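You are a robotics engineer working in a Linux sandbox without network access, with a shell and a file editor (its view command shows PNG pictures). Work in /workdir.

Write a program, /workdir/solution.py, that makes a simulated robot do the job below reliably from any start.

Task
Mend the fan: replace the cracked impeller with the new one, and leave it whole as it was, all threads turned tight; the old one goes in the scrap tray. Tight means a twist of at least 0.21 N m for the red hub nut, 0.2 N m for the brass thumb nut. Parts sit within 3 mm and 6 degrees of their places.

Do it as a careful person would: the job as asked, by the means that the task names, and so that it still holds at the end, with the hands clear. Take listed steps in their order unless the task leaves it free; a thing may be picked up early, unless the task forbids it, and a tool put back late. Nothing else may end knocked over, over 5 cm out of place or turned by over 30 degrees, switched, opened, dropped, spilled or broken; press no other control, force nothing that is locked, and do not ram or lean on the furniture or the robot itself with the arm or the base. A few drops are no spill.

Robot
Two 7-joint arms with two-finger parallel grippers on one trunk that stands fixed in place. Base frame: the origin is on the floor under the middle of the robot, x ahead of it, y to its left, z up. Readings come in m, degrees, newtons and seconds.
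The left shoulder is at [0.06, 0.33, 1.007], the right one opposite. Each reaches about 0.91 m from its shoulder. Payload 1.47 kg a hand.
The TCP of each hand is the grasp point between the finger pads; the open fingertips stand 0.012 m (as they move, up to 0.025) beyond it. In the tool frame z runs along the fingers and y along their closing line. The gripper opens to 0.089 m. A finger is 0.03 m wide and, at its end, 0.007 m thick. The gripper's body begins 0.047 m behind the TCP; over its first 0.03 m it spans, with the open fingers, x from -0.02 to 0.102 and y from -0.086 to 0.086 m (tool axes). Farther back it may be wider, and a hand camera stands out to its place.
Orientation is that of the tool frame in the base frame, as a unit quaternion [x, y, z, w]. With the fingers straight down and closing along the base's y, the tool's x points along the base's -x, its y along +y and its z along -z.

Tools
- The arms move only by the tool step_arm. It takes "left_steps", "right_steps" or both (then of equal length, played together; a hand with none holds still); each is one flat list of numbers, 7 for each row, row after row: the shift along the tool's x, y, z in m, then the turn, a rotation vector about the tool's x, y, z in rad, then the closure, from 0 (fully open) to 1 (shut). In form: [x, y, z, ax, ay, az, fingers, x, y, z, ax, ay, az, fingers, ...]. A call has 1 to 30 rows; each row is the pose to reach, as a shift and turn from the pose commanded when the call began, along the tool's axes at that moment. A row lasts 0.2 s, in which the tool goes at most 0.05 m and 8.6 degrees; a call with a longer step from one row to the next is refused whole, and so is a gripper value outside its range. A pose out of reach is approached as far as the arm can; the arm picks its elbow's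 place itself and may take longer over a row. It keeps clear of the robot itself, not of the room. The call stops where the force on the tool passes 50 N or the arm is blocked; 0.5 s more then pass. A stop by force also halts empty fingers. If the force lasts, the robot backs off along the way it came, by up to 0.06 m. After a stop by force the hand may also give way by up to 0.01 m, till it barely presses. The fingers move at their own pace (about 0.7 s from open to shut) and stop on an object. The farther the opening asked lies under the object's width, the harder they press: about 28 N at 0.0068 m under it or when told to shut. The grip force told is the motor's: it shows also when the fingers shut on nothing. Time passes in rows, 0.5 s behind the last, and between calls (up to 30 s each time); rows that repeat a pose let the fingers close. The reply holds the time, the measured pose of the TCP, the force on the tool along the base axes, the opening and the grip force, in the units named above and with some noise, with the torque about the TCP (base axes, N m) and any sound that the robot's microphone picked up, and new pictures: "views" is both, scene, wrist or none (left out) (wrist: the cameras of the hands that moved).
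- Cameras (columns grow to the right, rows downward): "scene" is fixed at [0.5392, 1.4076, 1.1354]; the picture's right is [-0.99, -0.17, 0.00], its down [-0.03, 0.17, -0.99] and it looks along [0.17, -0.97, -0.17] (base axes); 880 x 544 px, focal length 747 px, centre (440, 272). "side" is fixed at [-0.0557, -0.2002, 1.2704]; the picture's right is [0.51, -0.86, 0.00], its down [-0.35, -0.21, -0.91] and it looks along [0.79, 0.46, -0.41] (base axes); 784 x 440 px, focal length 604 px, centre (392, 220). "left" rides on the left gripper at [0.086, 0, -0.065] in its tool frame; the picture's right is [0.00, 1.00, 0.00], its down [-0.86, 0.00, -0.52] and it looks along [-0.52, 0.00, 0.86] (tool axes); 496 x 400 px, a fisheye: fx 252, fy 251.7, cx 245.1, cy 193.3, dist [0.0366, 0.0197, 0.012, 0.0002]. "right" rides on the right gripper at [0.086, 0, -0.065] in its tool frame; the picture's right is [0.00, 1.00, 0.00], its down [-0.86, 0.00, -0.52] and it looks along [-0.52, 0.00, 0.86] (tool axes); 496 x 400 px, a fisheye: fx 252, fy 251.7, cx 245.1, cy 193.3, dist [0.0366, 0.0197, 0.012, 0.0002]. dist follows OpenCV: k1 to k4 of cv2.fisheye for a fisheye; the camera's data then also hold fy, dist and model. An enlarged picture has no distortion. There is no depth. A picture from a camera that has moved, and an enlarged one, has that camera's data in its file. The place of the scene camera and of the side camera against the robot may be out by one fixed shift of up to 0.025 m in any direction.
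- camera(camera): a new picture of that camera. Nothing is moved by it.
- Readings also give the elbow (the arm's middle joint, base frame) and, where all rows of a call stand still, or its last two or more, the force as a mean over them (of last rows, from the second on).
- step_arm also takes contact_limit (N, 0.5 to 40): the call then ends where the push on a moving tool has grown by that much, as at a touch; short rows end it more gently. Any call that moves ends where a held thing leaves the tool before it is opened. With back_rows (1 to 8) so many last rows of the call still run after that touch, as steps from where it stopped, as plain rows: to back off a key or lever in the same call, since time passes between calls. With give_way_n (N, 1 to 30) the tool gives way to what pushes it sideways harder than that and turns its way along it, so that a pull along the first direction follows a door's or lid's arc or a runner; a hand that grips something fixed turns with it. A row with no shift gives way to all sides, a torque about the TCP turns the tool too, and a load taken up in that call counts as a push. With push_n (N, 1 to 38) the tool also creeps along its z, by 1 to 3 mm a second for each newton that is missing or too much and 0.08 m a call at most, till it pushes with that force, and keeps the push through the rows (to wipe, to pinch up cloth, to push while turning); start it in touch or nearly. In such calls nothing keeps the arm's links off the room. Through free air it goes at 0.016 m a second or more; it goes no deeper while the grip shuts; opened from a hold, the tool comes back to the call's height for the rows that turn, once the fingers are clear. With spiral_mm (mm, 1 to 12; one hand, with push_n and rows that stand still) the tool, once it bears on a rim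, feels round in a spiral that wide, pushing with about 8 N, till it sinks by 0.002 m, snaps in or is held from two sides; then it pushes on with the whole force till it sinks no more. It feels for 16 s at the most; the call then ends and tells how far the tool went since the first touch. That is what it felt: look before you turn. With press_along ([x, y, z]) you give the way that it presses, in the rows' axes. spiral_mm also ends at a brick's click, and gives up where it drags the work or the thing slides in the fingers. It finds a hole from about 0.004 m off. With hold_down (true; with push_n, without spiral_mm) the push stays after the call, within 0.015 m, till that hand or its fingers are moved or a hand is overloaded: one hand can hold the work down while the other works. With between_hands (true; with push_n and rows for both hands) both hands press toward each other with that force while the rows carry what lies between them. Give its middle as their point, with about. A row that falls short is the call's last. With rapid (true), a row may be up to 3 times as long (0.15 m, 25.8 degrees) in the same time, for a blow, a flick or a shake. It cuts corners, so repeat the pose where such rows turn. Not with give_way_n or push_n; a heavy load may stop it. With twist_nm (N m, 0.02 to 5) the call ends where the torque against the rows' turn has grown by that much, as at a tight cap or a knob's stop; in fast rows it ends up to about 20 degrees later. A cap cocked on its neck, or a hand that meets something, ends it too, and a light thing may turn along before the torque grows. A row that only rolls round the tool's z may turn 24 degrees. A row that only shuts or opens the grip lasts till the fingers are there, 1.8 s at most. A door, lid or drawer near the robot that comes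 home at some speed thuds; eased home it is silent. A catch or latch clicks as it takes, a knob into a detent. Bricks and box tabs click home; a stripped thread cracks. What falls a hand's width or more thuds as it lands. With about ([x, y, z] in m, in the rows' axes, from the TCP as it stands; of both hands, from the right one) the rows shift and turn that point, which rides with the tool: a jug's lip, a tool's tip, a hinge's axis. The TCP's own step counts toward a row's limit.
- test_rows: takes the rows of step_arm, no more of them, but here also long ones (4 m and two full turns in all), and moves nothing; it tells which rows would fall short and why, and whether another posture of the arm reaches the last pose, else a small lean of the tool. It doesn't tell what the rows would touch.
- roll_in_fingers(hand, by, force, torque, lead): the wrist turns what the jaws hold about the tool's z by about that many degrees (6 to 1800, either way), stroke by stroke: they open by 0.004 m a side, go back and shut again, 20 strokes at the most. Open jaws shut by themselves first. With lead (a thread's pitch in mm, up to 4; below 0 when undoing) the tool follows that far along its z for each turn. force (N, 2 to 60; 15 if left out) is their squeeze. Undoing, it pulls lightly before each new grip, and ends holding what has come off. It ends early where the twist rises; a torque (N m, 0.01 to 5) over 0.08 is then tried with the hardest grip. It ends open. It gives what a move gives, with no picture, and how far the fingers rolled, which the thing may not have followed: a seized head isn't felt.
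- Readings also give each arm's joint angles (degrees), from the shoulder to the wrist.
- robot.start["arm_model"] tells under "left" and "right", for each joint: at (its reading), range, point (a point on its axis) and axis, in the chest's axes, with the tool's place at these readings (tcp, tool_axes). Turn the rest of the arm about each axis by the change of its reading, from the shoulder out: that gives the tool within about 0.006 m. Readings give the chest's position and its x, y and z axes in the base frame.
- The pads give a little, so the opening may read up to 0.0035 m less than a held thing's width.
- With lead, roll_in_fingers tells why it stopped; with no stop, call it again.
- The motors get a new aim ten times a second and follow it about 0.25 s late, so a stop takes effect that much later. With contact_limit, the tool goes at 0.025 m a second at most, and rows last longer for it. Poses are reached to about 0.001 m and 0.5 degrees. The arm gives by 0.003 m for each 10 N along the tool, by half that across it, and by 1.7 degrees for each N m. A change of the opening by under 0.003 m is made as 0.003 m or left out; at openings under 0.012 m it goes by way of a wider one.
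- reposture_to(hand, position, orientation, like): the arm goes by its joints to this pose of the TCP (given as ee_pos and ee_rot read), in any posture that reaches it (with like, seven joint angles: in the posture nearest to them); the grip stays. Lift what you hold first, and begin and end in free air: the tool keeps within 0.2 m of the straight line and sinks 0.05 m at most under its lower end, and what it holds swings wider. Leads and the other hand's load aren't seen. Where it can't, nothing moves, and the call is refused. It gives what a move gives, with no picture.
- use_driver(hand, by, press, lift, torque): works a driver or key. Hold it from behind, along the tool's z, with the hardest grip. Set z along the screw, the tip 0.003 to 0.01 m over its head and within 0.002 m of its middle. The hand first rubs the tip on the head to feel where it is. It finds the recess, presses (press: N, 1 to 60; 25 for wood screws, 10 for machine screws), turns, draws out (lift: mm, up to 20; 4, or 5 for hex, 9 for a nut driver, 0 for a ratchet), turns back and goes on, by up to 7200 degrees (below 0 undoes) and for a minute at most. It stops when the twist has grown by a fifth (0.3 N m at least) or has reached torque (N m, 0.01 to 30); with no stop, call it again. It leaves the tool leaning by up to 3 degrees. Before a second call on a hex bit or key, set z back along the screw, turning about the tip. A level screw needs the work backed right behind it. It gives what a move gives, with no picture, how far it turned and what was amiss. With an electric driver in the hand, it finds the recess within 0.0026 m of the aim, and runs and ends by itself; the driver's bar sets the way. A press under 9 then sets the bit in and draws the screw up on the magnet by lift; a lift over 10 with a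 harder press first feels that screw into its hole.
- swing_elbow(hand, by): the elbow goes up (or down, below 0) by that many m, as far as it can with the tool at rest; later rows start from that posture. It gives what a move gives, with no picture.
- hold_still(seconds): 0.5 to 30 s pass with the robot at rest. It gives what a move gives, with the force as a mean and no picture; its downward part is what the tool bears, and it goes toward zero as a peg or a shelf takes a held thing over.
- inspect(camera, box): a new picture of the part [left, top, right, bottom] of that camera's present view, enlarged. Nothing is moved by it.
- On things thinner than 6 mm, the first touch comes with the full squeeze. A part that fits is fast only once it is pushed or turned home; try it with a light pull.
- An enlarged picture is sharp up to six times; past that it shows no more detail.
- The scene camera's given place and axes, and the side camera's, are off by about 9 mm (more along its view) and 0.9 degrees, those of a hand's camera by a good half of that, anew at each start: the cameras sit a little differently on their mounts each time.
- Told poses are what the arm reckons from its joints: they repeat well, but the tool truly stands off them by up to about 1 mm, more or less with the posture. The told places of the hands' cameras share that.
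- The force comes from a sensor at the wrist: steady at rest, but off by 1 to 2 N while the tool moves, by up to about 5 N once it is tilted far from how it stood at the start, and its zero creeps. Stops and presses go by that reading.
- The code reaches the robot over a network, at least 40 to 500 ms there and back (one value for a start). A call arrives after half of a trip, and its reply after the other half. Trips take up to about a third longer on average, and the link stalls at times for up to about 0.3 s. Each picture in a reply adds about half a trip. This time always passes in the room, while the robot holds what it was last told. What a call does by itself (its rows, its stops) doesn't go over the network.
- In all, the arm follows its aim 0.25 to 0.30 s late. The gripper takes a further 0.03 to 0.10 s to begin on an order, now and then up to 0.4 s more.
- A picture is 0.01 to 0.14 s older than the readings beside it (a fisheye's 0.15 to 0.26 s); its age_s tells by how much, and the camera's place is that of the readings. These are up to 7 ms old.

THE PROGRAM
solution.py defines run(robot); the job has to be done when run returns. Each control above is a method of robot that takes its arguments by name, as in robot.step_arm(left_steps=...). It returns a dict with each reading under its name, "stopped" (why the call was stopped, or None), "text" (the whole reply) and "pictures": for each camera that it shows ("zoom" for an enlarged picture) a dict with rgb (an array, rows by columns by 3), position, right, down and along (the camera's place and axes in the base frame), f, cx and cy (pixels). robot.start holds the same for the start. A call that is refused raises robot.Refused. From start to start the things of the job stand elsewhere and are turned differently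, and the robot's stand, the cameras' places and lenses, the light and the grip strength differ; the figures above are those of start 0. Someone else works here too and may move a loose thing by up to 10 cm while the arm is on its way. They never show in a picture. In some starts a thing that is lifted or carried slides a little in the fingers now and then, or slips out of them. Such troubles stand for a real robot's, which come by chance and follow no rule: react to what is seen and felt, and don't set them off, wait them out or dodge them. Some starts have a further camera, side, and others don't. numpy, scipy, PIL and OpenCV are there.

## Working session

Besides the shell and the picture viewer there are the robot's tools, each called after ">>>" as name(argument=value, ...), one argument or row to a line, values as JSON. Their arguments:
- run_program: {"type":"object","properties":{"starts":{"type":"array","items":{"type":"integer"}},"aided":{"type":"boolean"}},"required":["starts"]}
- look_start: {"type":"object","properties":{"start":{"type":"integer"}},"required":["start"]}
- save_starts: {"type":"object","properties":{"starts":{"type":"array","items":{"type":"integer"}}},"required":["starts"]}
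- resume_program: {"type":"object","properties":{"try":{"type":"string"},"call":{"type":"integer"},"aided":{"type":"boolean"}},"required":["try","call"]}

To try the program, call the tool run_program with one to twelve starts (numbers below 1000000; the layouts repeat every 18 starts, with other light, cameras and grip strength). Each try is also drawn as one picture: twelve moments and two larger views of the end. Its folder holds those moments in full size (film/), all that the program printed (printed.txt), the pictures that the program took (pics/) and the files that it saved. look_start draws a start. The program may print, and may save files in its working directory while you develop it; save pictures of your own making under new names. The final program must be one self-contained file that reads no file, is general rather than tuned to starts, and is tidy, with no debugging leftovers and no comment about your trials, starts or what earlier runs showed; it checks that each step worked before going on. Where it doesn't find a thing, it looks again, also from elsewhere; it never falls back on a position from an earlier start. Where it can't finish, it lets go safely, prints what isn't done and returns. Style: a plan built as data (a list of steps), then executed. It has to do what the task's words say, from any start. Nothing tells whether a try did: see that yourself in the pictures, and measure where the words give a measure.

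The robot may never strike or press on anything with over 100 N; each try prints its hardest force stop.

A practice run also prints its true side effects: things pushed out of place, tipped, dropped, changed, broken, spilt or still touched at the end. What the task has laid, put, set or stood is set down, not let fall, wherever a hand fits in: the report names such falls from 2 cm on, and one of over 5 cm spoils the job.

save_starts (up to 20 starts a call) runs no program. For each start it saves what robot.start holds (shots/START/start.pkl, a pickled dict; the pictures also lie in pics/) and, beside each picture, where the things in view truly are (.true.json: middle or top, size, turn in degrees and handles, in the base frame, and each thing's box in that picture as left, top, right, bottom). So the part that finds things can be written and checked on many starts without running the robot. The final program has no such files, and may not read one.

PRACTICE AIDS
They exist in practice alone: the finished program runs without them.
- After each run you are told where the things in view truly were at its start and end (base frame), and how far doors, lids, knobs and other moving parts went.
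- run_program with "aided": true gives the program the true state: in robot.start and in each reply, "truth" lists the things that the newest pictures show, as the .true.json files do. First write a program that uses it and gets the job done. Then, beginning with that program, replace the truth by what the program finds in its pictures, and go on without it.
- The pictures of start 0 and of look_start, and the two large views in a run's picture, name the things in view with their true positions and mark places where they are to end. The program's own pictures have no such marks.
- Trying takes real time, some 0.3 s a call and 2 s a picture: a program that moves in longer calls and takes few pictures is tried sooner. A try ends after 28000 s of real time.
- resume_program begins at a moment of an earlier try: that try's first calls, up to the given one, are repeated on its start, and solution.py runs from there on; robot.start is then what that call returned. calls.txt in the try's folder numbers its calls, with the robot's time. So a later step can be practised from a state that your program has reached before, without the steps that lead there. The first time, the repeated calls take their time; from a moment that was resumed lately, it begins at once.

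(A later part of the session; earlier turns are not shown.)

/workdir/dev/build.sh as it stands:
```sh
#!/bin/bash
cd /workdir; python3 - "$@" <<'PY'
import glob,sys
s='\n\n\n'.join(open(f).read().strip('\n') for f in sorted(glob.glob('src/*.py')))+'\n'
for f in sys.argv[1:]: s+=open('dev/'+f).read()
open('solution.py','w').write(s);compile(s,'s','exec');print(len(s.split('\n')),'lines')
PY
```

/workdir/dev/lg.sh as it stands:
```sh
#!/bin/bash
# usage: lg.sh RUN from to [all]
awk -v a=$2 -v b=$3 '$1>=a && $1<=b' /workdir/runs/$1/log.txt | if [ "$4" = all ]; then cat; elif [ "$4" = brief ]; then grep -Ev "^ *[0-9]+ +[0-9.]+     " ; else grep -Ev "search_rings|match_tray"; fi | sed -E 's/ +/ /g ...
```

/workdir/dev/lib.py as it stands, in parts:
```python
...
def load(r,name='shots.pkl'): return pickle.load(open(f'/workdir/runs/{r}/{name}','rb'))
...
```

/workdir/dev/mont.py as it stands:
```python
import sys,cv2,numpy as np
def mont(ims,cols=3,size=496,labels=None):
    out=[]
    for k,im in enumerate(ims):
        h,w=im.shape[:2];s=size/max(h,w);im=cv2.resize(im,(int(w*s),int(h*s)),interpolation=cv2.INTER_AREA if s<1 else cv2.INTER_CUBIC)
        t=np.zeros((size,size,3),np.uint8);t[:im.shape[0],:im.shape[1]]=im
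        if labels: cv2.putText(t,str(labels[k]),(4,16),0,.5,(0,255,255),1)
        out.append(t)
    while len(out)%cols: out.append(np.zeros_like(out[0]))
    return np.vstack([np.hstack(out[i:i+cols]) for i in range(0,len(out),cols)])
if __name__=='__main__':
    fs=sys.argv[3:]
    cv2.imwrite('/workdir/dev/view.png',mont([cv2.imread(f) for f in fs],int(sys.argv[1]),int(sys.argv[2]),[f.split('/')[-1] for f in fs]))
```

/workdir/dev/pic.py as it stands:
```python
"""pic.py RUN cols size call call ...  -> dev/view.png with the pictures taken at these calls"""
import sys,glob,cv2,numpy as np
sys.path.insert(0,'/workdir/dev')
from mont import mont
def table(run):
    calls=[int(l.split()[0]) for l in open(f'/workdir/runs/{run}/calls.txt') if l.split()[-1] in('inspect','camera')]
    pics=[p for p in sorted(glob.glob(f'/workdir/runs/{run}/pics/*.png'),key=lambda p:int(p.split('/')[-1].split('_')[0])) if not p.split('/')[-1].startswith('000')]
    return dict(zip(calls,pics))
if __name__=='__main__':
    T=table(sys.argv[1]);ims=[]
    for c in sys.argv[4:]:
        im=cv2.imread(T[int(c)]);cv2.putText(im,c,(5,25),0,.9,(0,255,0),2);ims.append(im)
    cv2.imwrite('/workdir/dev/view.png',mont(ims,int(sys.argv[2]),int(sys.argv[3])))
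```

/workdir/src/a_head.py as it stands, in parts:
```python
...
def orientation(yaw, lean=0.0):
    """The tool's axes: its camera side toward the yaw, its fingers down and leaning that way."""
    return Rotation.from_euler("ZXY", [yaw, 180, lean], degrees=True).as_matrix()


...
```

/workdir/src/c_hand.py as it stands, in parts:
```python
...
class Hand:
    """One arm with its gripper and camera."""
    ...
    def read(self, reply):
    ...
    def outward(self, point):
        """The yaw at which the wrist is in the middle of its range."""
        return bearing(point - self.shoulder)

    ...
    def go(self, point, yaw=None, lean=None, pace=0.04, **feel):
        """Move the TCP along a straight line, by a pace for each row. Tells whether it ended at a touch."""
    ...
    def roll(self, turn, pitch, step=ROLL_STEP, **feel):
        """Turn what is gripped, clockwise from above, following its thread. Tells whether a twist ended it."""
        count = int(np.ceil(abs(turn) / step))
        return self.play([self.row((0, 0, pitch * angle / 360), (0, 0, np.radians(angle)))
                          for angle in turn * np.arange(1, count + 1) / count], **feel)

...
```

```bash
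cd /workdir/dev; python3 - <<'EOF'
import pickle,numpy as np
s=pickle.load(open('/workdir/shots/0/start.pkl','rb'))
print(s['arm_model']['left']);print(s['arm_model']['right'])
for n in range(18):
    s=pickle.load(open(f'/workdir/shots/{n}/start.pkl','rb'));print(n,s['left_joint angles'],s['left_elbow'],s['right_joint angles'],s['chest position'])
EOF
ls ../runs/017_start15; ls ../runs/017_start15/film; head -c 1500 $(ls ../runs/017_start15/pics/*.json | tail -1)
```

```text
{'at': [70.92, -49.75, -38.51, 126.2, -28.59, 95.78, -139.35], 'range': [[-175.0, 175.0], [-116.0, 118.0], [-175.0, 175.0], [-3.0, 181.0], [-175.0, 175.0], [-95.0, 178.0], [-175.0, 175.0]], 'point': [[0.06, 0.33, 0.0], [0.06, 0.33, 0.0], [-0.0131, 0.5413, 0.1893], [0.0265, 0.5269, 0.2207], [0.3042, 0.3378, 0.3228], [0.3042, 0.3378, 0.3228], [0.3619, 0.2885, 0.2257]], 'axis': [[0.0, 0.0, -1.0], [0.945, 0.3269, 0.0], [0.2495, -0.7213, -0.6461], [0.6079, 0.636, -0.4753], [-0.7556, 0.6473, -0.1003], [0.6505, 0.7595, 0.0011], [-0.0004, -0.001, 1.0]], 'slides': [False, False, False, False, False, False, False], 'tcp': [0.362, 0.2886, 0.0759], 'tool_axes': [[-1.0, -0.0012, -0.0004], [-0.0012, 1.0, 0.001], [0.0004, 0.001, -1.0]]}
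{'at': [28.05, 8.91, 12.61, 95.05, -2.03, 76.32, -138.91], 'range': [[-175.0, 175.0], [-116.0, 118.0], [-175.0, 175.0], [-3.0, 181.0], [-175.0, 175.0], [-95.0, 178.0], [-175.0, 175.0]], 'point': [[0.06, -0.33, 0.0], [0.06, -0.33, 0.0], [0.1, -0.3087, 0.2895], [0.1393, -0.2747, 0.2815], [0.4061, -0.0465, 0.2754], [0.4061, -0.0465, 0.2754], [0.4634, 0.0033, 0.1783]], 'axis': [[0.0, 0.0, 1.0], [-0.4703, 0.8825, 0.0], [0.1366, 0.0728, 0.9879], [-0.6494, 0.7597, 0.0338], [0.7332, 0.6372, -0.2375], [-0.6561, 0.7547, -0.0006], [-0.0004, -0.0012, -1.0]], 'slides': [False, False, False, False, False, False, False], 'tcp': [0.4633, 0.0031, 0.0285], 'tool_axes': [[-1.0, 0.0014, 0.0004], [0.0014, 1.0, -0.0012], [-0.0004, -0.0012, -1.0]]}
0 [70.9, -49.7, -38.5, 126.2, -28.6, 95.8, -139.4] [0.026, 0.5268, 1.228] [28.1, 8.9, 12.6, 95.1, -2.0, 76.3, -138.9] [0.0002, 0.0, 1.0071]
1 [68.2, -39.0, -35.9, 115.3, -21.8, 97.4, -144.1] [0.0321, 0.482, 1.2611] [27.1, -3.6, 4.1, 108.0, 0.3, 75.5, -148.9] [-0.0, -0.0001, 1.007]
2 [62.2, -30.2, -24.0, 120.6, -11.8, 87.5, -138.3] [0.0289, 0.4341, 1.284] [58.8, -20.6, -19.8, 111.1, -6.8, 88.4, -139.6] [0.0001, -0.0001, 1.007]
3 [-54.3, -27.1, 32.2, 124.6, 14.2, 79.2, 152.3] [0.0279, 0.2369, 1.288] [42.7, 2.5, 4.3, 87.2, -0.2, 90.3, -133.1] [0.0001, 0.0001, 1.0071]
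4 [79.9, -45.2, -47.7, 108.4, -32.6, 103.3, -146.3] [0.0659, 0.517, 1.2382] [36.5, -12.2, 1.4, 105.9, 0.2, 86.3, -142.1] [0.0001, -0.0002, 1.0069]
5 [49.3, -35.8, -26.7, 122.4, -15.2, 90.3, -153.1] [-0.009, 0.447, 1.2719] [36.3, -10.5, 2.4, 102.4, 0.5, 88.0, -141.4] [-0.0001, 0.0002, 1.0069]
6 [-59.7, -29.1, 30.0, 125.1, 14.3, 80.9, 144.8] [0.031, 0.2278, 1.2849] [23.5, 6.5, 15.1, 85.9, -1.8, 87.8, -141.4] [-0.0, -0.0003, 1.0071]
7 [84.9, -38.7, -46.2, 115.7, -26.9, 93.0, -135.7] [0.0839, 0.4881, 1.2581] [40.9, -12.5, -2.2, 113.9, -0.5, 78.7, -141.2] [0.0001, 0.0001, 1.0069]
8 [40.0, -13.5, -13.7, 118.1, -3.3, 75.1, -152.5] [0.0529, 0.3521, 1.3042] [82.6, -29.2, -49.0, 120.8, -22.0, 80.1, -138.5] [0.0, 0.0, 1.007]
9 [63.6, -49.2, -32.7, 121.3, -24.7, 101.8, -144.6] [-0.0012, 0.5159, 1.232] [26.8, 19.0, -1.5, 81.3, 0.4, 79.6, -154.7] [-0.0001, -0.0002, 1.007]
10 [51.0, -32.8, -27.0, 119.5, -14.3, 90.4, -152.3] [0.0031, 0.4381, 1.2789] [36.3, -10.7, 2.2, 102.8, 0.4, 87.8, -141.5] [0.0, -0.0002, 1.0069]
11 [37.2, -35.7, -19.8, 126.5, -11.5, 87.5, -158.8] [-0.0329, 0.4231, 1.2742] [29.3, 1.4, 5.5, 103.9, -0.1, 74.7, -145.1] [-0.0001, 0.0001, 1.0071]
12 [53.1, -20.9, -15.7, 111.7, -5.6, 88.4, -141.3] [0.037, 0.3838, 1.2989] [81.2, -28.5, -48.4, 121.7, -21.4, 78.9, -139.3] [0.0001, 0.0001, 1.0069]
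13 [66.6, -39.4, -26.6, 121.6, -16.5, 94.6, -136.0] [0.022, 0.4771, 1.2629] [56.4, -21.6, -18.2, 113.1, -6.6, 87.5, -140.3] [-0.0, 0.0001, 1.0067]
14 [84.2, -37.1, -48.0, 120.1, -26.7, 87.0, -136.0] [0.084, 0.4819, 1.262] [42.7, -13.0, -4.7, 104.1, -1.0, 88.8, -141.7] [-0.0, -0.0002, 1.0071]
15 [53.5, -29.0, -29.4, 124.9, -13.8, 81.2, -150.4] [0.02, 0.4269, 1.2861] [37.9, -7.0, 3.8, 111.2, 0.4, 75.7, -138.5] [0.0, 0.0, 1.007]
16 [38.6, -19.7, -15.6, 124.0, -5.4, 75.0, -154.8] [0.029, 0.373, 1.3] [63.7, -31.9, -24.7, 118.0, -12.8, 91.5, -137.9] [0.0, -0.0001, 1.007]
17 [-61.6, -21.0, 31.7, 119.1, 11.0, 79.0, 146.3] [0.0541, 0.2611, 1.2971] [38.3, -1.4, 6.2, 92.6, 0.0, 88.8, -135.5] [-0.0001, 0.0, 1.0069]
calls.txt
film
film.png
log.txt
pics
printed.txt
solution.py
states.pkl
00_0s.png
01_26s.png
02_64s.png
03_92s.png
04_121s.png
05_154s.png
06_227s.png
07_282s.png
08_350s.png
09_436s.png
10_599s.png
11_684s.png
{"position": [0.6529, -0.0696, 1.1554], "right": [-0.5562, -0.8311, 0.002], "down": [-0.826, 0.5531, 0.109], "along": [-0.0917, 0.059, -0.994], "f": 252.0, "cx": 245.1, "cy": 193.3, "fy": 251.7, "dist": [0.0366, 0.0197, 0.012, 0.0002], "model": "fisheye", "age_s": 0.215}
```

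View /workdir/runs/017_start15/film.png

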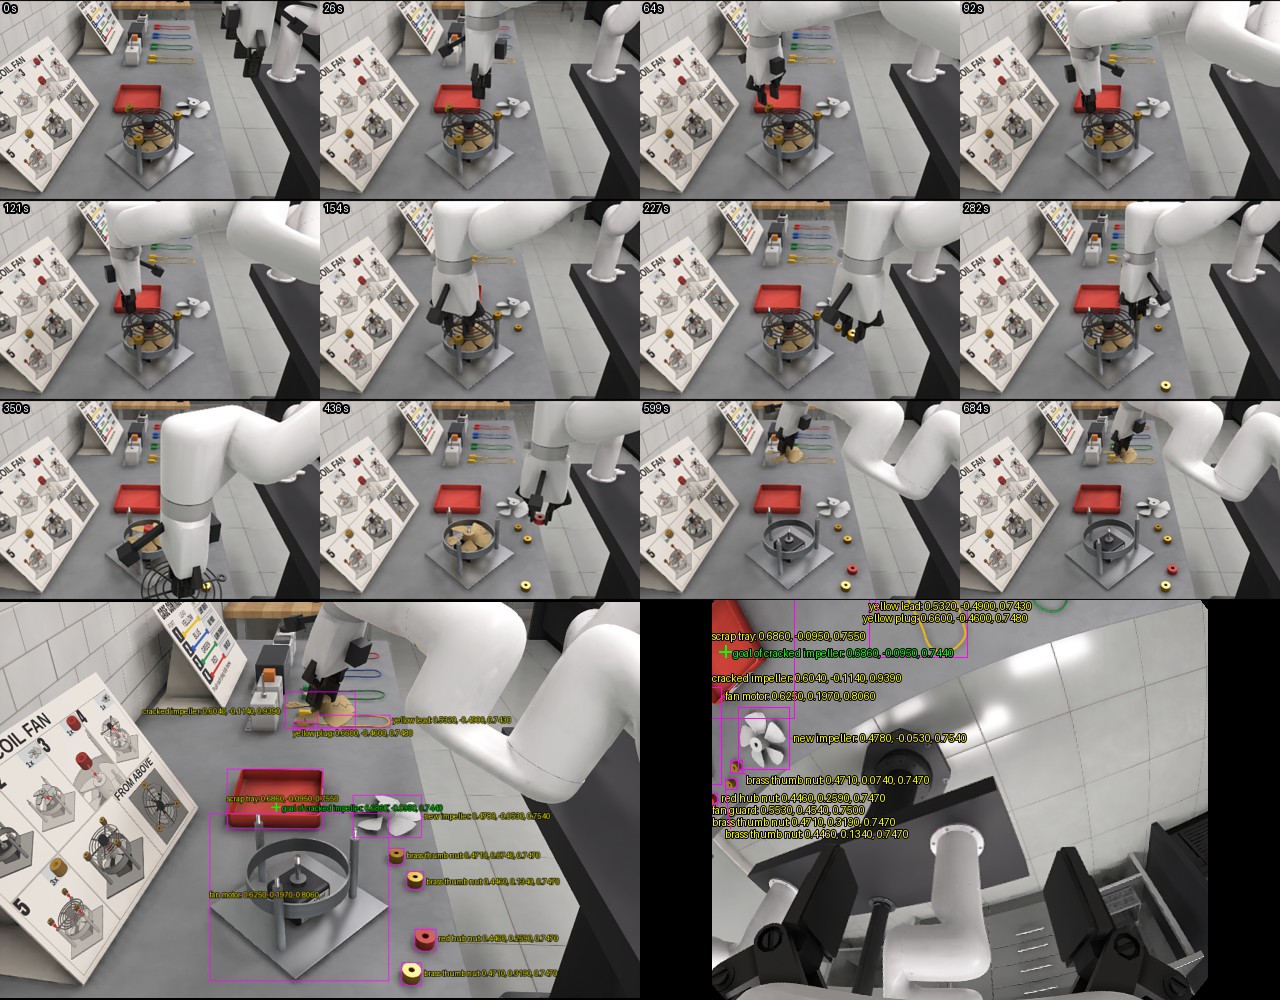

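```bash
cd /workdir/dev; cat > x1.py <<'EOF'
def run(robot):
    class R:
        start=robot.start;Refused=robot.Refused
        def __getattr__(s,n):
            def f(**k):
                r=getattr(robot,n)(**k)
                if n!='camera': print(n,r['time'],r['left_ee_pos'],r['left_joint angles'],r['left_elbow'],[l[:150] for l in r['text'].split('\n') if not l.startswith(('left_','right_','chest','time','left joints','right joints'))])
                return r
            return f
    robot.start.setdefault('arm_model',{'left':{'axis':[[0,0,1]],'tool_axes':[[0,0,0],[0,0,0],[0,0,-1]]}})
    r=R();h=Hand(r,'left');h.opening=0.0
    print(robot.start['left_joint angles'],robot.start['left_elbow'])
    h.go(np.array([0.6175,0.078,1.0]),-22,18.)
    h.go(np.array([0.6132,-0.0428,1.0585]),-34.1,25.)
    h.read(r.swing_elbow(hand='left',by=0.3))
    h.read(r.swing_elbow(hand='left',by=0.3))
    try:
        h.go(np.array([0.67,-0.085,0.94]),-34.1,12.)
    except Trouble as e: print(e)
    h.read(r.swing_elbow(hand='left',by=0.3))
    for p,y in(([.5,.1,.94],-20),([.4,.3,.94],0),([.37,.42,.94],10),([.36,.46,1.12],23),([.6,.5,.94],20),([.5,0,.94],-30)):
        try: h.go(np.array(p),y,0.)
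        except Trouble as e: print(e)
        h.read(r.swing_elbow(hand='left',by=0.3))
EOF
./build.sh x1.py
```

```text
1191 lines
```

>>> resume_program(
  try="017_start15",
  call=223,
  aided=true,
)

```text
start 15: the program ran to its end; ended at 498 s after 26 calls; force stops 0; side effects: cf old impeller is still touched; picture: runs/018_start15/film.png
truly, at the start (base frame, m): fan motor middle [0.626, 0.197, 0.806], turned -133.0 degrees; new impeller middle [0.478, -0.053, 0.754], turned 39.0 degrees; fan guard middle [0.632, 0.191, 0.866], turned -133.0 degrees; red hub nut middle [0.626, 0.197, 0.835], turned -133.0 degrees; brass thumb nut middle [0.687, 0.139, 0.867], turned -133.0 degrees; brass thumb nut middle [0.645, 0.278, 0.867], turned -133.0 degrees; brass thumb nut middle [0.545, 0.172, 0.867], turned -133.0 degrees; cracked impeller middle [0.626, 0.197, 0.814], turned -133.0 degrees; scrap top [0.686, -0.095, 0.744], turned -90.0 degrees; scrap tray middle [0.686, -0.095, 0.755], turned -90.0 degrees
truly, at the end (base frame, m): fan motor middle [0.625, 0.197, 0.806], turned -133.0 degrees; new impeller middle [0.478, -0.053, 0.754], turned 39.0 degrees; fan guard middle [0.553, 0.454, 0.75], turned -130.0 degrees; red hub nut middle [0.446, 0.259, 0.747], turned -116.0 degrees; brass thumb nut middle [0.471, 0.074, 0.747], turned 127.0 degrees; brass thumb nut middle [0.471, 0.319, 0.747], turned -132.0 degrees; brass thumb nut middle [0.446, 0.134, 0.747], turned 50.0 degrees; cracked impeller middle [0.499, 0.0, 0.912], turned -152.0 degrees; scrap top [0.686, -0.095, 0.744], turned -90.0 degrees; scrap tray middle [0.686, -0.095, 0.755], turned -90.0 degrees; yellow lead middle [0.532, -0.49, 0.743]
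0.9812] [174.8, -65.9, -93.0, 65.9, -74.7, 81.5, 27.8] [0.332, 0.3021, 1.124] ['left hand out of reach, approached as far as the arm can: row 1 (row 1: joint 1 at its end (1 is at the shoulder); short by 0.024 m and 3.0 degrees)']
step_arm 476.2 [0.6499, -0.0666, 0.9812] [174.9, -65.9, -93.0, 65.8, -74.7, 81.5, 27.8] [0.332, 0.3021, 1.124] ['left hand out of reach, approached as far as the arm can: row 1 (row 1: joint 1 at its end (1 is at the shoulder); short by 0.025 m and 3.0 degrees)']
the left arm does not reach [ 0.67  -0.085  0.94 ]
swing_elbow 477.1 [0.65, -0.0666, 0.9813] [174.9, -65.9, -93.0, 65.8, -74.7, 81.5, 27.8] [0.332, 0.3021, 1.124] ['left hand out of reach, approached as far as the arm can: row 1']
step_arm 479.1 [0.4999, 0.1006, 0.942] [138.0, -63.3, -79.6, 108.0, -61.3, 91.2, 48.8] [0.286, 0.4639, 1.147] []
swing_elbow 481.0 [0.4997, 0.1001, 0.9419] [165.4, -9.0, -135.7, 113.1, -7.2, 60.9, 12.7] [0.15, 0.3151, 1.2899] ['left hand out of reach, approached as far as the arm can: row 1']
step_arm 483.0 [0.3986, 0.2997, 0.9405] [144.2, 30.1, -142.7, 143.9, 20.0, 62.3, -11.9] [-0.011, 0.239, 1.281] []
swing_elbow 484.0 [0.3993, 0.3, 0.9402] [150.6, 27.9, -148.3, 144.1, 16.2, 61.1, -8.7] [-0.012, 0.2581, 1.2869] ['left hand out of reach, approached as far as the arm can: row 1']
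step_arm 485.6 [0.3694, 0.4195, 0.9397] [134.4, 31.0, -153.1, 147.2, 15.4, 61.9, -19.5] [-0.0, 0.234, 1.282] []
swing_elbow 486.6 [0.3697, 0.419, 0.9397] [144.1, 29.0, -161.8, 147.4, 10.1, 60.8, -14.9] [-0.0099, 0.2589, 1.2871] ['left hand out of reach, approached as far as the arm can: row 1']
step_arm 488.4 [0.3599, 0.4605, 1.1205] [121.7, 31.9, -155.9, 117.9, 12.3, 91.6, -14.1] [0.0179, 0.221, 1.2809] []
swing_elbow 489.4 [0.3601, 0.4604, 1.1198] [132.2, 29.9, -162.8, 118.1, 8.3, 90.6, -9.7] [0.003, 0.2439, 1.2858] ['left hand out of reach, approached as far as the arm can: row 1']
step_arm 491.8 [0.5999, 0.5006, 0.9393] [132.1, -23.8, -143.7, 95.3, -15.0, 66.2, 12.4] [0.188, 0.425, 1.2578] []
swing_elbow 493.0 [0.6001, 0.5005, 0.9397] [149.7, -20.4, -165.0, 95.6, -5.6, 64.9, 6.3] [0.1961, 0.394, 1.2641] ['left hand out of reach, approached as far as the arm can: row 1']
step_arm 496.6 [0.5015, -0.0003, 0.9399] [165.8, -30.1, -117.7, 98.9, -28.5, 68.6, 25.8] [0.2337, 0.326, 1.2478] []
swing_elbow 497.6 [0.5015, -0.0005, 0.9399] [169.7, -27.0, -123.5, 99.2, -24.2, 67.0, 23.1] [0.224, 0.3151, 1.255] ['left hand out of reach, approached as far as the arm can: row 1']
```

```bash
cd /workdir; head -8 runs/018_start15/printed.txt | cut -c1-200; cat > dev/x2.py <<'EOF'
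def run(robot):
    class R:
        start=robot.start;Refused=robot.Refused
        def __getattr__(s,n):
            def f(**k):
                r=getattr(robot,n)(**k)
                if n!='camera':
                    with open('log.txt','a') as o: print(n[:6],r['time'],r['left_ee_pos'],r['left_joint angles'],r['left_elbow'],[l[:150] for l in r['text'].split('\n') if not l.startswith(('left_','right_','chest','time','left joints','right joints'))],file=o)
                return r
            return f
    r=R();h=Hand(r,'left')
    p=np.array([.5,.33,1.12]);h.go(p,0.,0.)
    h.read(r.reposture_to(hand='left',position=p.tolist(),orientation=Rotation.from_matrix(orientation(0)).as_quat().tolist(),like=[0,0,0,90,0,90,0]))
    for y in (0.55, 0.33, 0.11, -0.11): h.go(np.array([.5,y,1.12]),0.,25.)
    for k in range(3):
        P=np.array([[.68,.14,.96],[.55,.17,.96],[.64,.28,.96]][k]);h.go(P,h.outward(P),0.)
        for _ in range(4):
            h.roll(h.wrist+141,0.);h.roll(-282,0.)
        for P in ([.36,.0,.96],[.36,.42,.96],[.55,.5,.96],[.36,.46,1.12]):
            P=np.array(P);h.go(P,h.outward(P),0.)
EOF
dev/build.sh x2.py
```

```text
[132.8, -33.4, -107.9, 105.8, -41.1, 56.4, 29.8] [0.216, 0.4239, 1.2429]
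step_arm 464.2 [0.6175, 0.0778, 0.9995] [145.9, -33.4, -106.2, 98.0, -42.4, 58.6, 28.2] [0.232, 0.3861, 1.2441] []
step_arm 465.8 [0.6137, -0.0427, 1.0589] [163.1, -38.3, -107.4, 84.1, -46.6, 61.0, 24.9] [0.2601, 0.3381, 1.2271] []
swing_elbow 467.0 [0.6139, -0.0423, 1.0584] [174.6, -26.3, -129.6, 85.8, -26.8, 53.3, 15.3] [0.2229, 0.3051, 1.2549] ['left hand out of reach, approached as far as the arm can: row 1']
swing_elbow 467.9 [0.6136, -0.0424, 1.0584] [174.5, -26.4, -129.6, 85.8, -26.9, 53.3, 15.3] [0.2229, 0.3051, 1.2549] ['left hand out of reach, approached as far as the arm can: row 1']
step_arm 469.9 [0.6469, -0.0685, 0.9872] [175.0, -66.8, -90.7, 65.6, -76.4, 83.2, 27.7] [0.3328, 0.301, 1.122] ['left hand out of reach, approached as far as the arm can: row 3 (row 3: joint 1 at its 
step_arm 470.7 [0.6478, -0.0676, 0.9867] [175.1, -65.6, -92.7, 65.4, -74.4, 82.1, 27.3] [0.3311, 0.301, 1.1258] ['left hand out of reach, approached as far as the arm can: row 1 (row 1: joint 1 at its
step_arm 472.3 [0.6489, -0.0675, 0.9849] [175.1, -65.7, -92.8, 65.5, -74.5, 81.8, 27.3] [0.3319, 0.3011, 1.1249] ['left hand out of reach, approached as far as the arm can: row 1 (row 1: joint 1 at it
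1187 lines
```

>>> run_program(
  starts=[15],
  aided=true,
)

```text
start 15: the program crashed; ended at 20 s after 14 calls; force stops 0; side effects: none; picture: runs/019_start15/film.png
truly, at the start (base frame, m): fan motor middle [0.626, 0.197, 0.806], turned -133.0 degrees; new impeller middle [0.478, -0.053, 0.754], turned 39.0 degrees; fan guard middle [0.632, 0.191, 0.866], turned -133.0 degrees; red hub nut middle [0.626, 0.197, 0.835], turned -133.0 degrees; brass thumb nut middle [0.687, 0.139, 0.867], turned -133.0 degrees; brass thumb nut middle [0.645, 0.278, 0.867], turned -133.0 degrees; brass thumb nut middle [0.545, 0.172, 0.867], turned -133.0 degrees; cracked impeller middle [0.626, 0.197, 0.814], turned -133.0 degrees; scrap top [0.686, -0.095, 0.744], turned -90.0 degrees; scrap tray middle [0.686, -0.095, 0.755], turned -90.0 degrees
truly, at the end (base frame, m): fan motor middle [0.626, 0.197, 0.806], turned -133.0 degrees; new impeller middle [0.478, -0.053, 0.754], turned 39.0 degrees; fan guard middle [0.632, 0.191, 0.866], turned -133.0 degrees; red hub nut middle [0.626, 0.197, 0.835], turned -133.0 degrees; brass thumb nut middle [0.687, 0.139, 0.867], turned -133.0 degrees; brass thumb nut middle [0.645, 0.278, 0.867], turned -133.0 degrees; brass thumb nut middle [0.545, 0.172, 0.867], turned -133.0 degrees; cracked impeller middle [0.626, 0.197, 0.814], turned -133.0 degrees; scrap top [0.686, -0.095, 0.744], turned -90.0 degrees; scrap tray middle [0.686, -0.095, 0.755], turned -90.0 degrees
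Traceback (most recent call last):
  File "solution.py", line 1180, in run
    for y in (0.55, 0.33, 0.11, -0.11): h.go(np.array([.5,y,1.12]),0.,25.)
                                        ~~~~^^^^^^^^^^^^^^^^^^^^^^^^^^^^^^
  File "solution.py", line 487, in go
    raise Trouble(f"the {self.side} arm does not reach {np.round(point, 3)}")
<run_path>.Trouble: the left arm does not reach [ 0.5  -0.11  1.12]
```

```bash
cd /workdir; head -9 runs/019_start15/log.txt | cut -c1-260
```

```text
step_a 5.7 [0.5005, 0.3291, 1.1201] [21.4, -6.9, -19.6, 98.8, -2.3, 87.7, 1.9] [0.08, 0.3409, 1.3039] []
repost 7.0 [0.5005, 0.3298, 1.12] [0.6, -6.5, -0.6, 98.9, 0.0, 87.6, -0.2] [0.0789, 0.3299, 1.3038] []
step_a 9.1 [0.4978, 0.5507, 1.1203] [-8.2, -15.8, -20.5, 115.3, 7.3, 57.5, -31.5] [0.025, 0.344, 1.3022] []
step_a 11.1 [0.5005, 0.3294, 1.1201] [-3.3, -26.5, 2.7, 126.1, 1.9, 55.3, -1.0] [-0.0232, 0.3229, 1.293] []
step_a 13.1 [0.4992, 0.1103, 1.1204] [0.7, -16.5, 26.7, 115.1, -4.6, 57.3, 29.3] [0.022, 0.3069, 1.3012] []
step_a 14.1 [0.4991, 0.0472, 1.1195] [1.7, -8.9, 33.9, 107.6, -10.7, 59.7, 39.5] [0.0572, 0.3009, 1.303] ['left hand out of reach, approached as far as the arm can: row 2 (row 2: the arm would meet the other arm; short by 0.011 m and 0.0 degrees)']
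step_a 14.9 [0.4988, 0.0462, 1.1197] [1.7, -8.8, 34.1, 107.4, -11.0, 59.9, 39.9] [0.0572, 0.3009, 1.303] ['left hand out of reach, approached as far as the arm can: row 1 (row 1: the arm would meet the other arm; short by 0.038 m and 0.0 degrees)']
step_a 15.6 [0.4989, 0.0464, 1.1196] [1.7, -8.8, 34.1, 107.4, -11.0, 59.9, 39.8] [0.0572, 0.3009, 1.303] ['left hand out of reach, approached as far as the arm can: row 1 (row 1: the arm would meet the other arm; short by 0.039 m and 0.0 degrees)']
step_a 16.4 [0.4989, 0.0464, 1.1196] [1.7, -8.8, 34.1, 107.4, -11.0, 59.9, 39.8] [0.0572, 0.3009, 1.303] ['left hand out of reach, approached as far as the arm can: row 1 (row 1: the arm would meet the other arm; short by 0.039 m and 0.0 degrees)']
```

```bash
cd /workdir; sed -i "s/r=R();h=Hand(r,'left')/r=R();Hand(robot,'right').rest();h=Hand(r,'left')/" dev/x2.py; dev/build.sh x2.py
```

```text
1187 lines
```

>>> run_program(
  starts=[15],
  aided=true,
)

```text
start 15: the program ran to its end; ended at 142 s after 50 calls; force stops 0; side effects: none; picture: runs/020_start15/film.png
truly, at the start (base frame, m): fan motor middle [0.626, 0.197, 0.806], turned -133.0 degrees; new impeller middle [0.478, -0.053, 0.754], turned 39.0 degrees; fan guard middle [0.632, 0.191, 0.866], turned -133.0 degrees; red hub nut middle [0.626, 0.197, 0.835], turned -133.0 degrees; brass thumb nut middle [0.687, 0.139, 0.867], turned -133.0 degrees; brass thumb nut middle [0.645, 0.278, 0.867], turned -133.0 degrees; brass thumb nut middle [0.545, 0.172, 0.867], turned -133.0 degrees; cracked impeller middle [0.626, 0.197, 0.814], turned -133.0 degrees; scrap top [0.686, -0.095, 0.744], turned -90.0 degrees; scrap tray middle [0.686, -0.095, 0.755], turned -90.0 degrees
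truly, at the end (base frame, m): fan motor middle [0.626, 0.197, 0.806], turned -133.0 degrees; new impeller middle [0.478, -0.053, 0.754], turned 39.0 degrees; fan guard middle [0.632, 0.191, 0.866], turned -133.0 degrees; red hub nut middle [0.626, 0.197, 0.835], turned -133.0 degrees; brass thumb nut middle [0.687, 0.139, 0.867], turned -133.0 degrees; brass thumb nut middle [0.645, 0.278, 0.867], turned -133.0 degrees; brass thumb nut middle [0.545, 0.172, 0.867], turned -133.0 degrees; cracked impeller middle [0.626, 0.197, 0.814], turned -133.0 degrees; scrap top [0.686, -0.095, 0.744], turned -90.0 degrees; yellow lead middle [0.532, -0.49, 0.743]
```

```bash
cd /workdir; cut -c8-130 runs/020_start15/log.txt
```

```text
12.8 [0.5001, 0.3297, 1.1198] [21.4, -6.9, -19.6, 99.0, -2.3, 87.7, 2.0] [0.079, 0.3409, 1.3038] []
14.0 [0.4995, 0.3304, 1.1203] [6.5, -6.6, -6.1, 99.0, -0.7, 87.7, 0.5] [0.0788, 0.3329, 1.304] []
16.2 [0.5, 0.5498, 1.1194] [-8.5, -15.3, -20.1, 115.0, 7.8, 57.5, -31.9] [0.028, 0.3429, 1.3032] []
18.2 [0.5004, 0.3292, 1.12] [-3.7, -26.5, 3.1, 126.1, 1.8, 55.4, -1.3] [-0.0228, 0.3219, 1.293] []
20.3 [0.5003, 0.11, 1.1205] [0.3, -16.2, 27.1, 114.7, -4.6, 57.5, 29.7] [0.023, 0.306, 1.301] []
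22.3 [0.5004, -0.1095, 1.1197] [19.2, 20.7, 42.6, 76.8, -36.0, 75.9, 63.7] [0.18, 0.25, 1.2669] []
25.0 [0.6797, 0.1411, 0.961] [-4.8, 42.6, 37.4, 64.1, -24.8, 80.5, 12.0] [0.2908, 0.3169, 1.194] []
27.2 [0.6798, 0.1402, 0.9611] [-14.6, 52.1, 61.8, 62.2, -44.2, 87.6, -133.4] [0.3099, 0.348, 1.1672] []
30.1 [0.6801, 0.1411, 0.961] [6.0, 38.9, 18.1, 64.5, -11.5, 78.2, 134.9] [0.2801, 0.291, 1.2042] []
33.1 [0.6801, 0.1416, 0.9607] [-14.7, 51.0, 60.1, 63.1, -42.6, 86.3, -128.0] [0.308, 0.348, 1.1712] []
36.1 [0.6793, 0.1399, 0.9616] [7.6, 38.8, 15.7, 64.1, -10.1, 78.5, 140.3] [0.2791, 0.2859, 1.2041] []
39.2 [0.6796, 0.1401, 0.9616] [-14.6, 51.0, 60.2, 63.1, -42.6, 86.3, -127.1] [0.308, 0.347, 1.171] []
42.2 [0.6798, 0.1405, 0.9616] [7.9, 38.8, 15.2, 64.1, -9.8, 78.4, 140.7] [0.2791, 0.2859, 1.2039] []
45.2 [0.6793, 0.141, 0.961] [-14.3, 51.2, 60.1, 62.5, -42.6, 86.9, -127.1] [0.309, 0.346, 1.17] []
48.2 [0.6801, 0.1404, 0.9605] [7.8, 38.5, 15.2, 64.9, -10.0, 77.7, 141.4] [0.278, 0.286, 1.2048] []
53.6 [0.3589, 0.0026, 0.9614] [2.8, -6.4, 43.3, 123.1, 5.1, 61.6, -4.7] [0.063, 0.294, 1.3021] []
54.5 [0.36, -0.0004, 0.9601] [2.8, -5.5, 43.6, 122.6, 4.5, 61.4, -3.4] [0.0679, 0.293, 1.3021] []
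57.5 [0.3609, 0.4206, 0.9603] [-27.0, -31.1, 9.2, 146.3, 5.0, 64.5, -4.6] [-0.031, 0.2741, 1.285] []
59.5 [0.5506, 0.4995, 0.959] [-27.9, 9.9, 9.4, 106.2, -1.6, 64.1, 1.0] [0.1541, 0.37, 1.2868] []
61.7 [0.3596, 0.4594, 1.1203] [-32.0, -28.4, 6.0, 118.2, 3.0, 90.1, -3.2] [-0.0159, 0.276, 1.2899] []
65.3 [0.5502, 0.1715, 0.9595] [-10.6, 10.5, 30.8, 107.0, -6.3, 64.3, 4.5] [0.161, 0.3219, 1.2872] []
68.3 [0.5504, 0.1707, 0.959] [-24.9, 13.0, 46.7, 106.8, -10.6, 64.8, -138.1] [0.168, 0.3381, 1.284] []
71.2 [0.5506, 0.1712, 0.9593] [2.3, 9.6, 16.9, 106.8, -3.4, 64.1, 139.2] [0.1581, 0.3109, 1.287] []
74.2 [0.55, 0.1706, 0.9587] [-25.2, 12.7, 46.9, 107.3, -10.4, 64.2, -136.5] [0.166, 0.3379, 1.2849] []
77.3 [0.5504, 0.1708, 0.9594] [2.1, 9.6, 17.0, 106.9, -3.2, 64.1, 140.6] [0.158, 0.3109, 1.288] []
80.3 [0.5498, 0.1711, 0.9598] [-25.7, 12.7, 47.4, 107.2, -10.4, 64.4, -136.3] [0.166, 0.3378, 1.285] []
83.3 [0.5503, 0.1714, 0.9595] [2.0, 9.6, 17.2, 107.0, -3.4, 64.1, 141.1] [0.158, 0.3109, 1.2878] []
86.7 [0.5505, 0.1709, 0.9595] [-25.4, 12.8, 47.2, 107.0, -10.6, 64.4, -136.0] [0.1671, 0.3379, 1.285] []
89.7 [0.5508, 0.1707, 0.9596] [2.1, 9.6, 17.2, 106.8, -3.5, 64.1, 141.3] [0.1579, 0.3111, 1.2869] []
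95.1 [0.3584, 0.0003, 0.9607] [16.8, -5.2, 30.1, 123.1, 3.2, 61.1, -2.6] [0.0699, 0.2989, 1.3031] []
98.1 [0.3595, 0.4209, 0.9621] [-18.0, -31.0, 1.1, 146.3, 0.4, 64.6, -0.4] [-0.041, 0.2959, 1.285] []
100.0 [0.5502, 0.4989, 0.9589] [-18.7, 10.0, -0.4, 106.1, 0.1, 64.4, 0.1] [0.1569, 0.3631, 1.2871] []
102.4 [0.3589, 0.46, 1.1194] [-22.3, -28.7, -0.8, 118.9, -0.5, 89.3, 0.2] [-0.0279, 0.2948, 1.2889] []
105.3 [0.6411, 0.2809, 0.9593] [-6.2, 23.1, 13.6, 88.5, -5.6, 69.4, 3.9] [0.2221, 0.3349, 1.2569] []
107.3 [0.6408, 0.2821, 0.9593] [-23.9, 26.3, 36.2, 88.5, -16.1, 70.5, -135.0] [0.226, 0.37, 1.2509] []
110.3 [0.6407, 0.282, 0.959] [10.3, 22.4, -7.0, 89.1, 3.2, 68.8, 135.2] [0.2179, 0.3081, 1.258] []
113.4 [0.6406, 0.2813, 0.9597] [-23.3, 26.1, 35.5, 88.5, -15.7, 70.5, -129.2] [0.2262, 0.368, 1.2509] []
116.6 [0.6407, 0.2812, 0.9593] [10.8, 22.5, -7.5, 88.9, 3.5, 68.9, 140.9] [0.219, 0.307, 1.2581] []
119.6 [0.6403, 0.2817, 0.959] [-21.7, 25.7, 33.3, 88.6, -14.5, 70.2, -129.9] [0.2252, 0.365, 1.2521] []
122.6 [0.6405, 0.2819, 0.9597] [10.0, 22.4, -6.6, 88.9, 2.9, 69.0, 141.5] [0.218, 0.308, 1.2581] []
125.8 [0.6404, 0.2812, 0.9593] [-22.6, 25.8, 34.3, 88.8, -14.9, 70.1, -130.2] [0.2247, 0.367, 1.252] []
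129.0 [0.6405, 0.2813, 0.9593] [8.9, 22.4, -5.3, 89.0, 2.6, 68.9, 141.2] [0.2188, 0.31, 1.2581] []
134.8 [0.3586, 0.0015, 0.9594] [27.4, -4.4, 20.0, 122.9, 1.4, 61.5, -1.5] [0.075, 0.3019, 1.303] []
137.9 [0.3587, 0.4205, 0.9598] [-5.7, -31.5, -10.0, 146.6, -5.7, 64.6, 5.0] [-0.0489, 0.328, 1.2842] []
139.9 [0.5502, 0.5004, 0.9603] [-6.0, 9.9, -14.0, 106.3, 2.5, 64.1, -1.5] [0.159, 0.353, 1.2871] []
142.1 [0.3595, 0.4595, 1.1192] [-7.3, -29.0, -11.3, 118.4, -5.6, 90.2, 5.9] [-0.038, 0.3278, 1.2881] []
```

```bash
cd /workdir/dev; r=017_start10; for N in $(grep "TROUBLE.*slipped" ../runs/$r/log.txt | awk '{print $1}'); do echo ==; W=200 ./lg.sh $r $((N-3)) $((N+9)) | grep -v "fit_\| r [0-9] " | head -14; done; python3 pic.py $r 3 420 $(awk '$1>385 && $1<410 && ($NF=="inspect"||$NF=="camera"){print $1}' ../runs/$r/calls.txt | head -6)
```

```text
==
 111 228.4 l 27 [0.4234 0.0242 0.9385] yaw -67.6 lean -0.0 J7 -27.1 w 0.0249 F [0.0, -0.7, -0.9] Tz 0.01 
 112 229.9 l 4 [ 0.4103 -0.0002 0.9401] yaw -89.8 lean -0.0 J7 -46.4 w 0.0249 F [-0.3, -0.5, -1.1] Tz 0.0 
 113 229.9 check_load True [-0.0004 -0.0004 0.0114] lean -0.2 spin 225.4 [0.4107 0.0002 0.9287] | brass thumb nut [0.41, 0.0] top 0.929 yaw -142.0 tilt 0
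 114 231.9 l 5 [0.4095 0.0001 0.8066] yaw 269.7 lean -0.4 J7 -47.3 w 0.0 F [-0.3, -0.8, -0.6] Tz 0.01 stopped in row 5 : the held thing left the tool; the commanded p 
 114 231.9 TROUBLE the second thumb nut slipped out of the fingers
 116 233.7 l 1 [0.4094 0.0002 0.8065] yaw 269.7 lean -0.4 J7 -47.3 w 0.0101 F [-0.2, -0.7, -0.8] Tz 0.01 
 117 235.3 l 5 [0.4096 0.0006 0.9404] yaw 269.8 lean -0.4 J7 -46.7 w 0.0101 F [-0.2, -0.9, -0.7] Tz 0.0 
 119 238.5 l 8 [ 0.4103 -0.0004 0.94 ] yaw -43.4 lean -0.0 J7 -0.1 w 0.0369 F [-0.1, -0.6, -0.5] Tz 0.01 
 121 238.5 examine second thumb nut True guess [0.41 0.0005 0.755 ] -> [0.4101 0.0111 0.755 ] spin 0.0 | brass thumb nut [0.41, 0.011] top 0.755 yaw -138.0 tilt 0
 122 239.9 l 2 [0.41 0.0118 0.9392] yaw -42.2 lean -0.1 J7 -0.1 w 0.0369 F [-0.2, -0.9, -0.5] Tz 0.0 
==
 352 665.4 l 7 [0.4803 0.4341 0.7709] yaw 10.2 lean -0.2 J7 -18.4 w 0.0496 F [0.9, -0.4, -0.6] Tz 0.01 {'cl': 5} 
 353 666.9 l 1 [0.4804 0.434 0.771 ] yaw 10.2 lean -0.2 J7 -18.4 w 0.0372 F [0.5, -0.6, 0.2] Tz -0.04 
 354 668.7 l 6 [0.4808 0.4337 0.7744] yaw 10.2 lean -0.1 J7 -18.5 w 0.0372 F [1.0, -0.4, -1.8] Tz 0.0 {'cl': 4} 
 355 670.0 l 13 [0.4809 0.4347 0.7899] yaw 10.2 lean -0.2 J7 -15.5 w 0.0 F [0.6, -0.1, -0.9] Tz 0.02 {'cl': 6} stopped in row 4 : the held thing left the tool; the commanded p 
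 355 670.0 TROUBLE the guard slipped out of the fingers
 357 671.8 l 1 [0.4808 0.4347 0.7898] yaw 10.2 lean -0.3 J7 -15.6 w 0.0101 F [0.5, -0.4, -0.8] Tz 0.02 
 358 673.4 l 5 [0.4803 0.4351 0.9402] yaw 10.2 lean -0.3 J7 0.5 w 0.0101 F [0.9, -0.3, -1.0] Tz 0.01 
 360 675.7 l 3 [0.4421 0.4255 0.9796] yaw 14.0 lean 0.3 J7 10.7 w 0.05 F [0.8, -0.4, -0.8] Tz 0.02 
 361 675.7 examine guard True guess [0.4812 0.4348 0.76 ] -> [0.4812 0.4339 0.7585] spin -48.2 | fan guard [0.485, 0.443] top 0.76 yaw -19.0 tilt 0
 362 678.7 l 10 [0.5812 0.0991 0.9398] yaw -23.7 lean -0.3 J7 -6.2 w 0.05 F [0.6, -0.4, -0.7] Tz 0.01 
 363 678.7 sight_mark ((0.002,), 0.872) [0.5814 0.1002 0.875 ] -> [0.5812 0.1009 0.872 ]
 364 680.5 l 5 [0.5483 0.2422 0.9395] yaw -10.6 lean 0.2 J7 -3.4 w 0.05 F [0.6, -0.5, -0.8] Tz 0.01 
==
 399 725.1 l 7 [0.3757 0.2898 0.7666] yaw 50.1 lean -0.2 J7 58.6 w 0.0365 F [0.9, -0.4, -0.9] Tz 0.02 {'cl': 5} 
 400 726.1 l 1 [0.3759 0.2898 0.7667] yaw 50.1 lean 0.3 J7 59.5 w 0.0249 F [0.7, -0.5, -0.7] Tz 0.01 
 401 727.9 l 6 [0.3756 0.2898 0.7703] yaw 50.1 lean 0.3 J7 60.0 w 0.0249 F [1.0, -0.3, -1.2] Tz 0.02 {'cl': 4} 
 402 730.2 l 13 [0.3765 0.2905 0.8037] yaw 50.1 lean -0.1 J7 62.1 w 0.0 F [1.0, -0.4, -0.7] Tz 0.01 {'cl': 6} stopped in row 10 : the held thing left the tool; the commanded 
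 402 730.2 TROUBLE the first thumb nut slipped out of the fingers
 404 732.0 l 1 [0.3764 0.2906 0.8037] yaw 50.1 lean -0.2 J7 62.1 w 0.0101 F [1.0, -0.6, -0.7] Tz 0.01 
 405 733.6 l 5 [0.3761 0.29 0.9398] yaw 50.1 lean -0.1 J7 64.5 w 0.0101 F [0.8, -0.6, -0.7] Tz 0.01 
 407 737.0 l 9 [0.3769 0.2911 0.9403] yaw -7.5 lean -0.2 J7 12.5 w 0.0369 F [0.9, -0.4, -0.8] Tz 0.01 
 408 737.0 examine first thumb nut False guess [0.3763 0.2903 0.755 ] -> [0.3763 0.2903 0.755 ] spin -67.0 | brass thumb nut [0.362, 0.283] top 0.768 yaw -64.0 tilt 90
 409 738.8 l 5 [0.286 0.3011 1.059 ] yaw -6.8 lean 25.2 J7 18.9 w 0.0369 F [1.1, -0.7, 0.0] Tz 0.04 
 411 740.7 l 5 [0.3611 0.2825 0.9404] yaw -8.9 lean -0.0 J7 14.2 w 0.0369 F [0.8, -0.3, -0.6] Tz 0.0 
```

```bash
cd /workdir/dev; r=017_start10; python3 pic.py $r 3 420 $(awk '$1>407 && $1<440 && ($NF=="inspect"||$NF=="camera"){print $1}' ../runs/$r/calls.txt | head -6)
```

```text
(no output)
```

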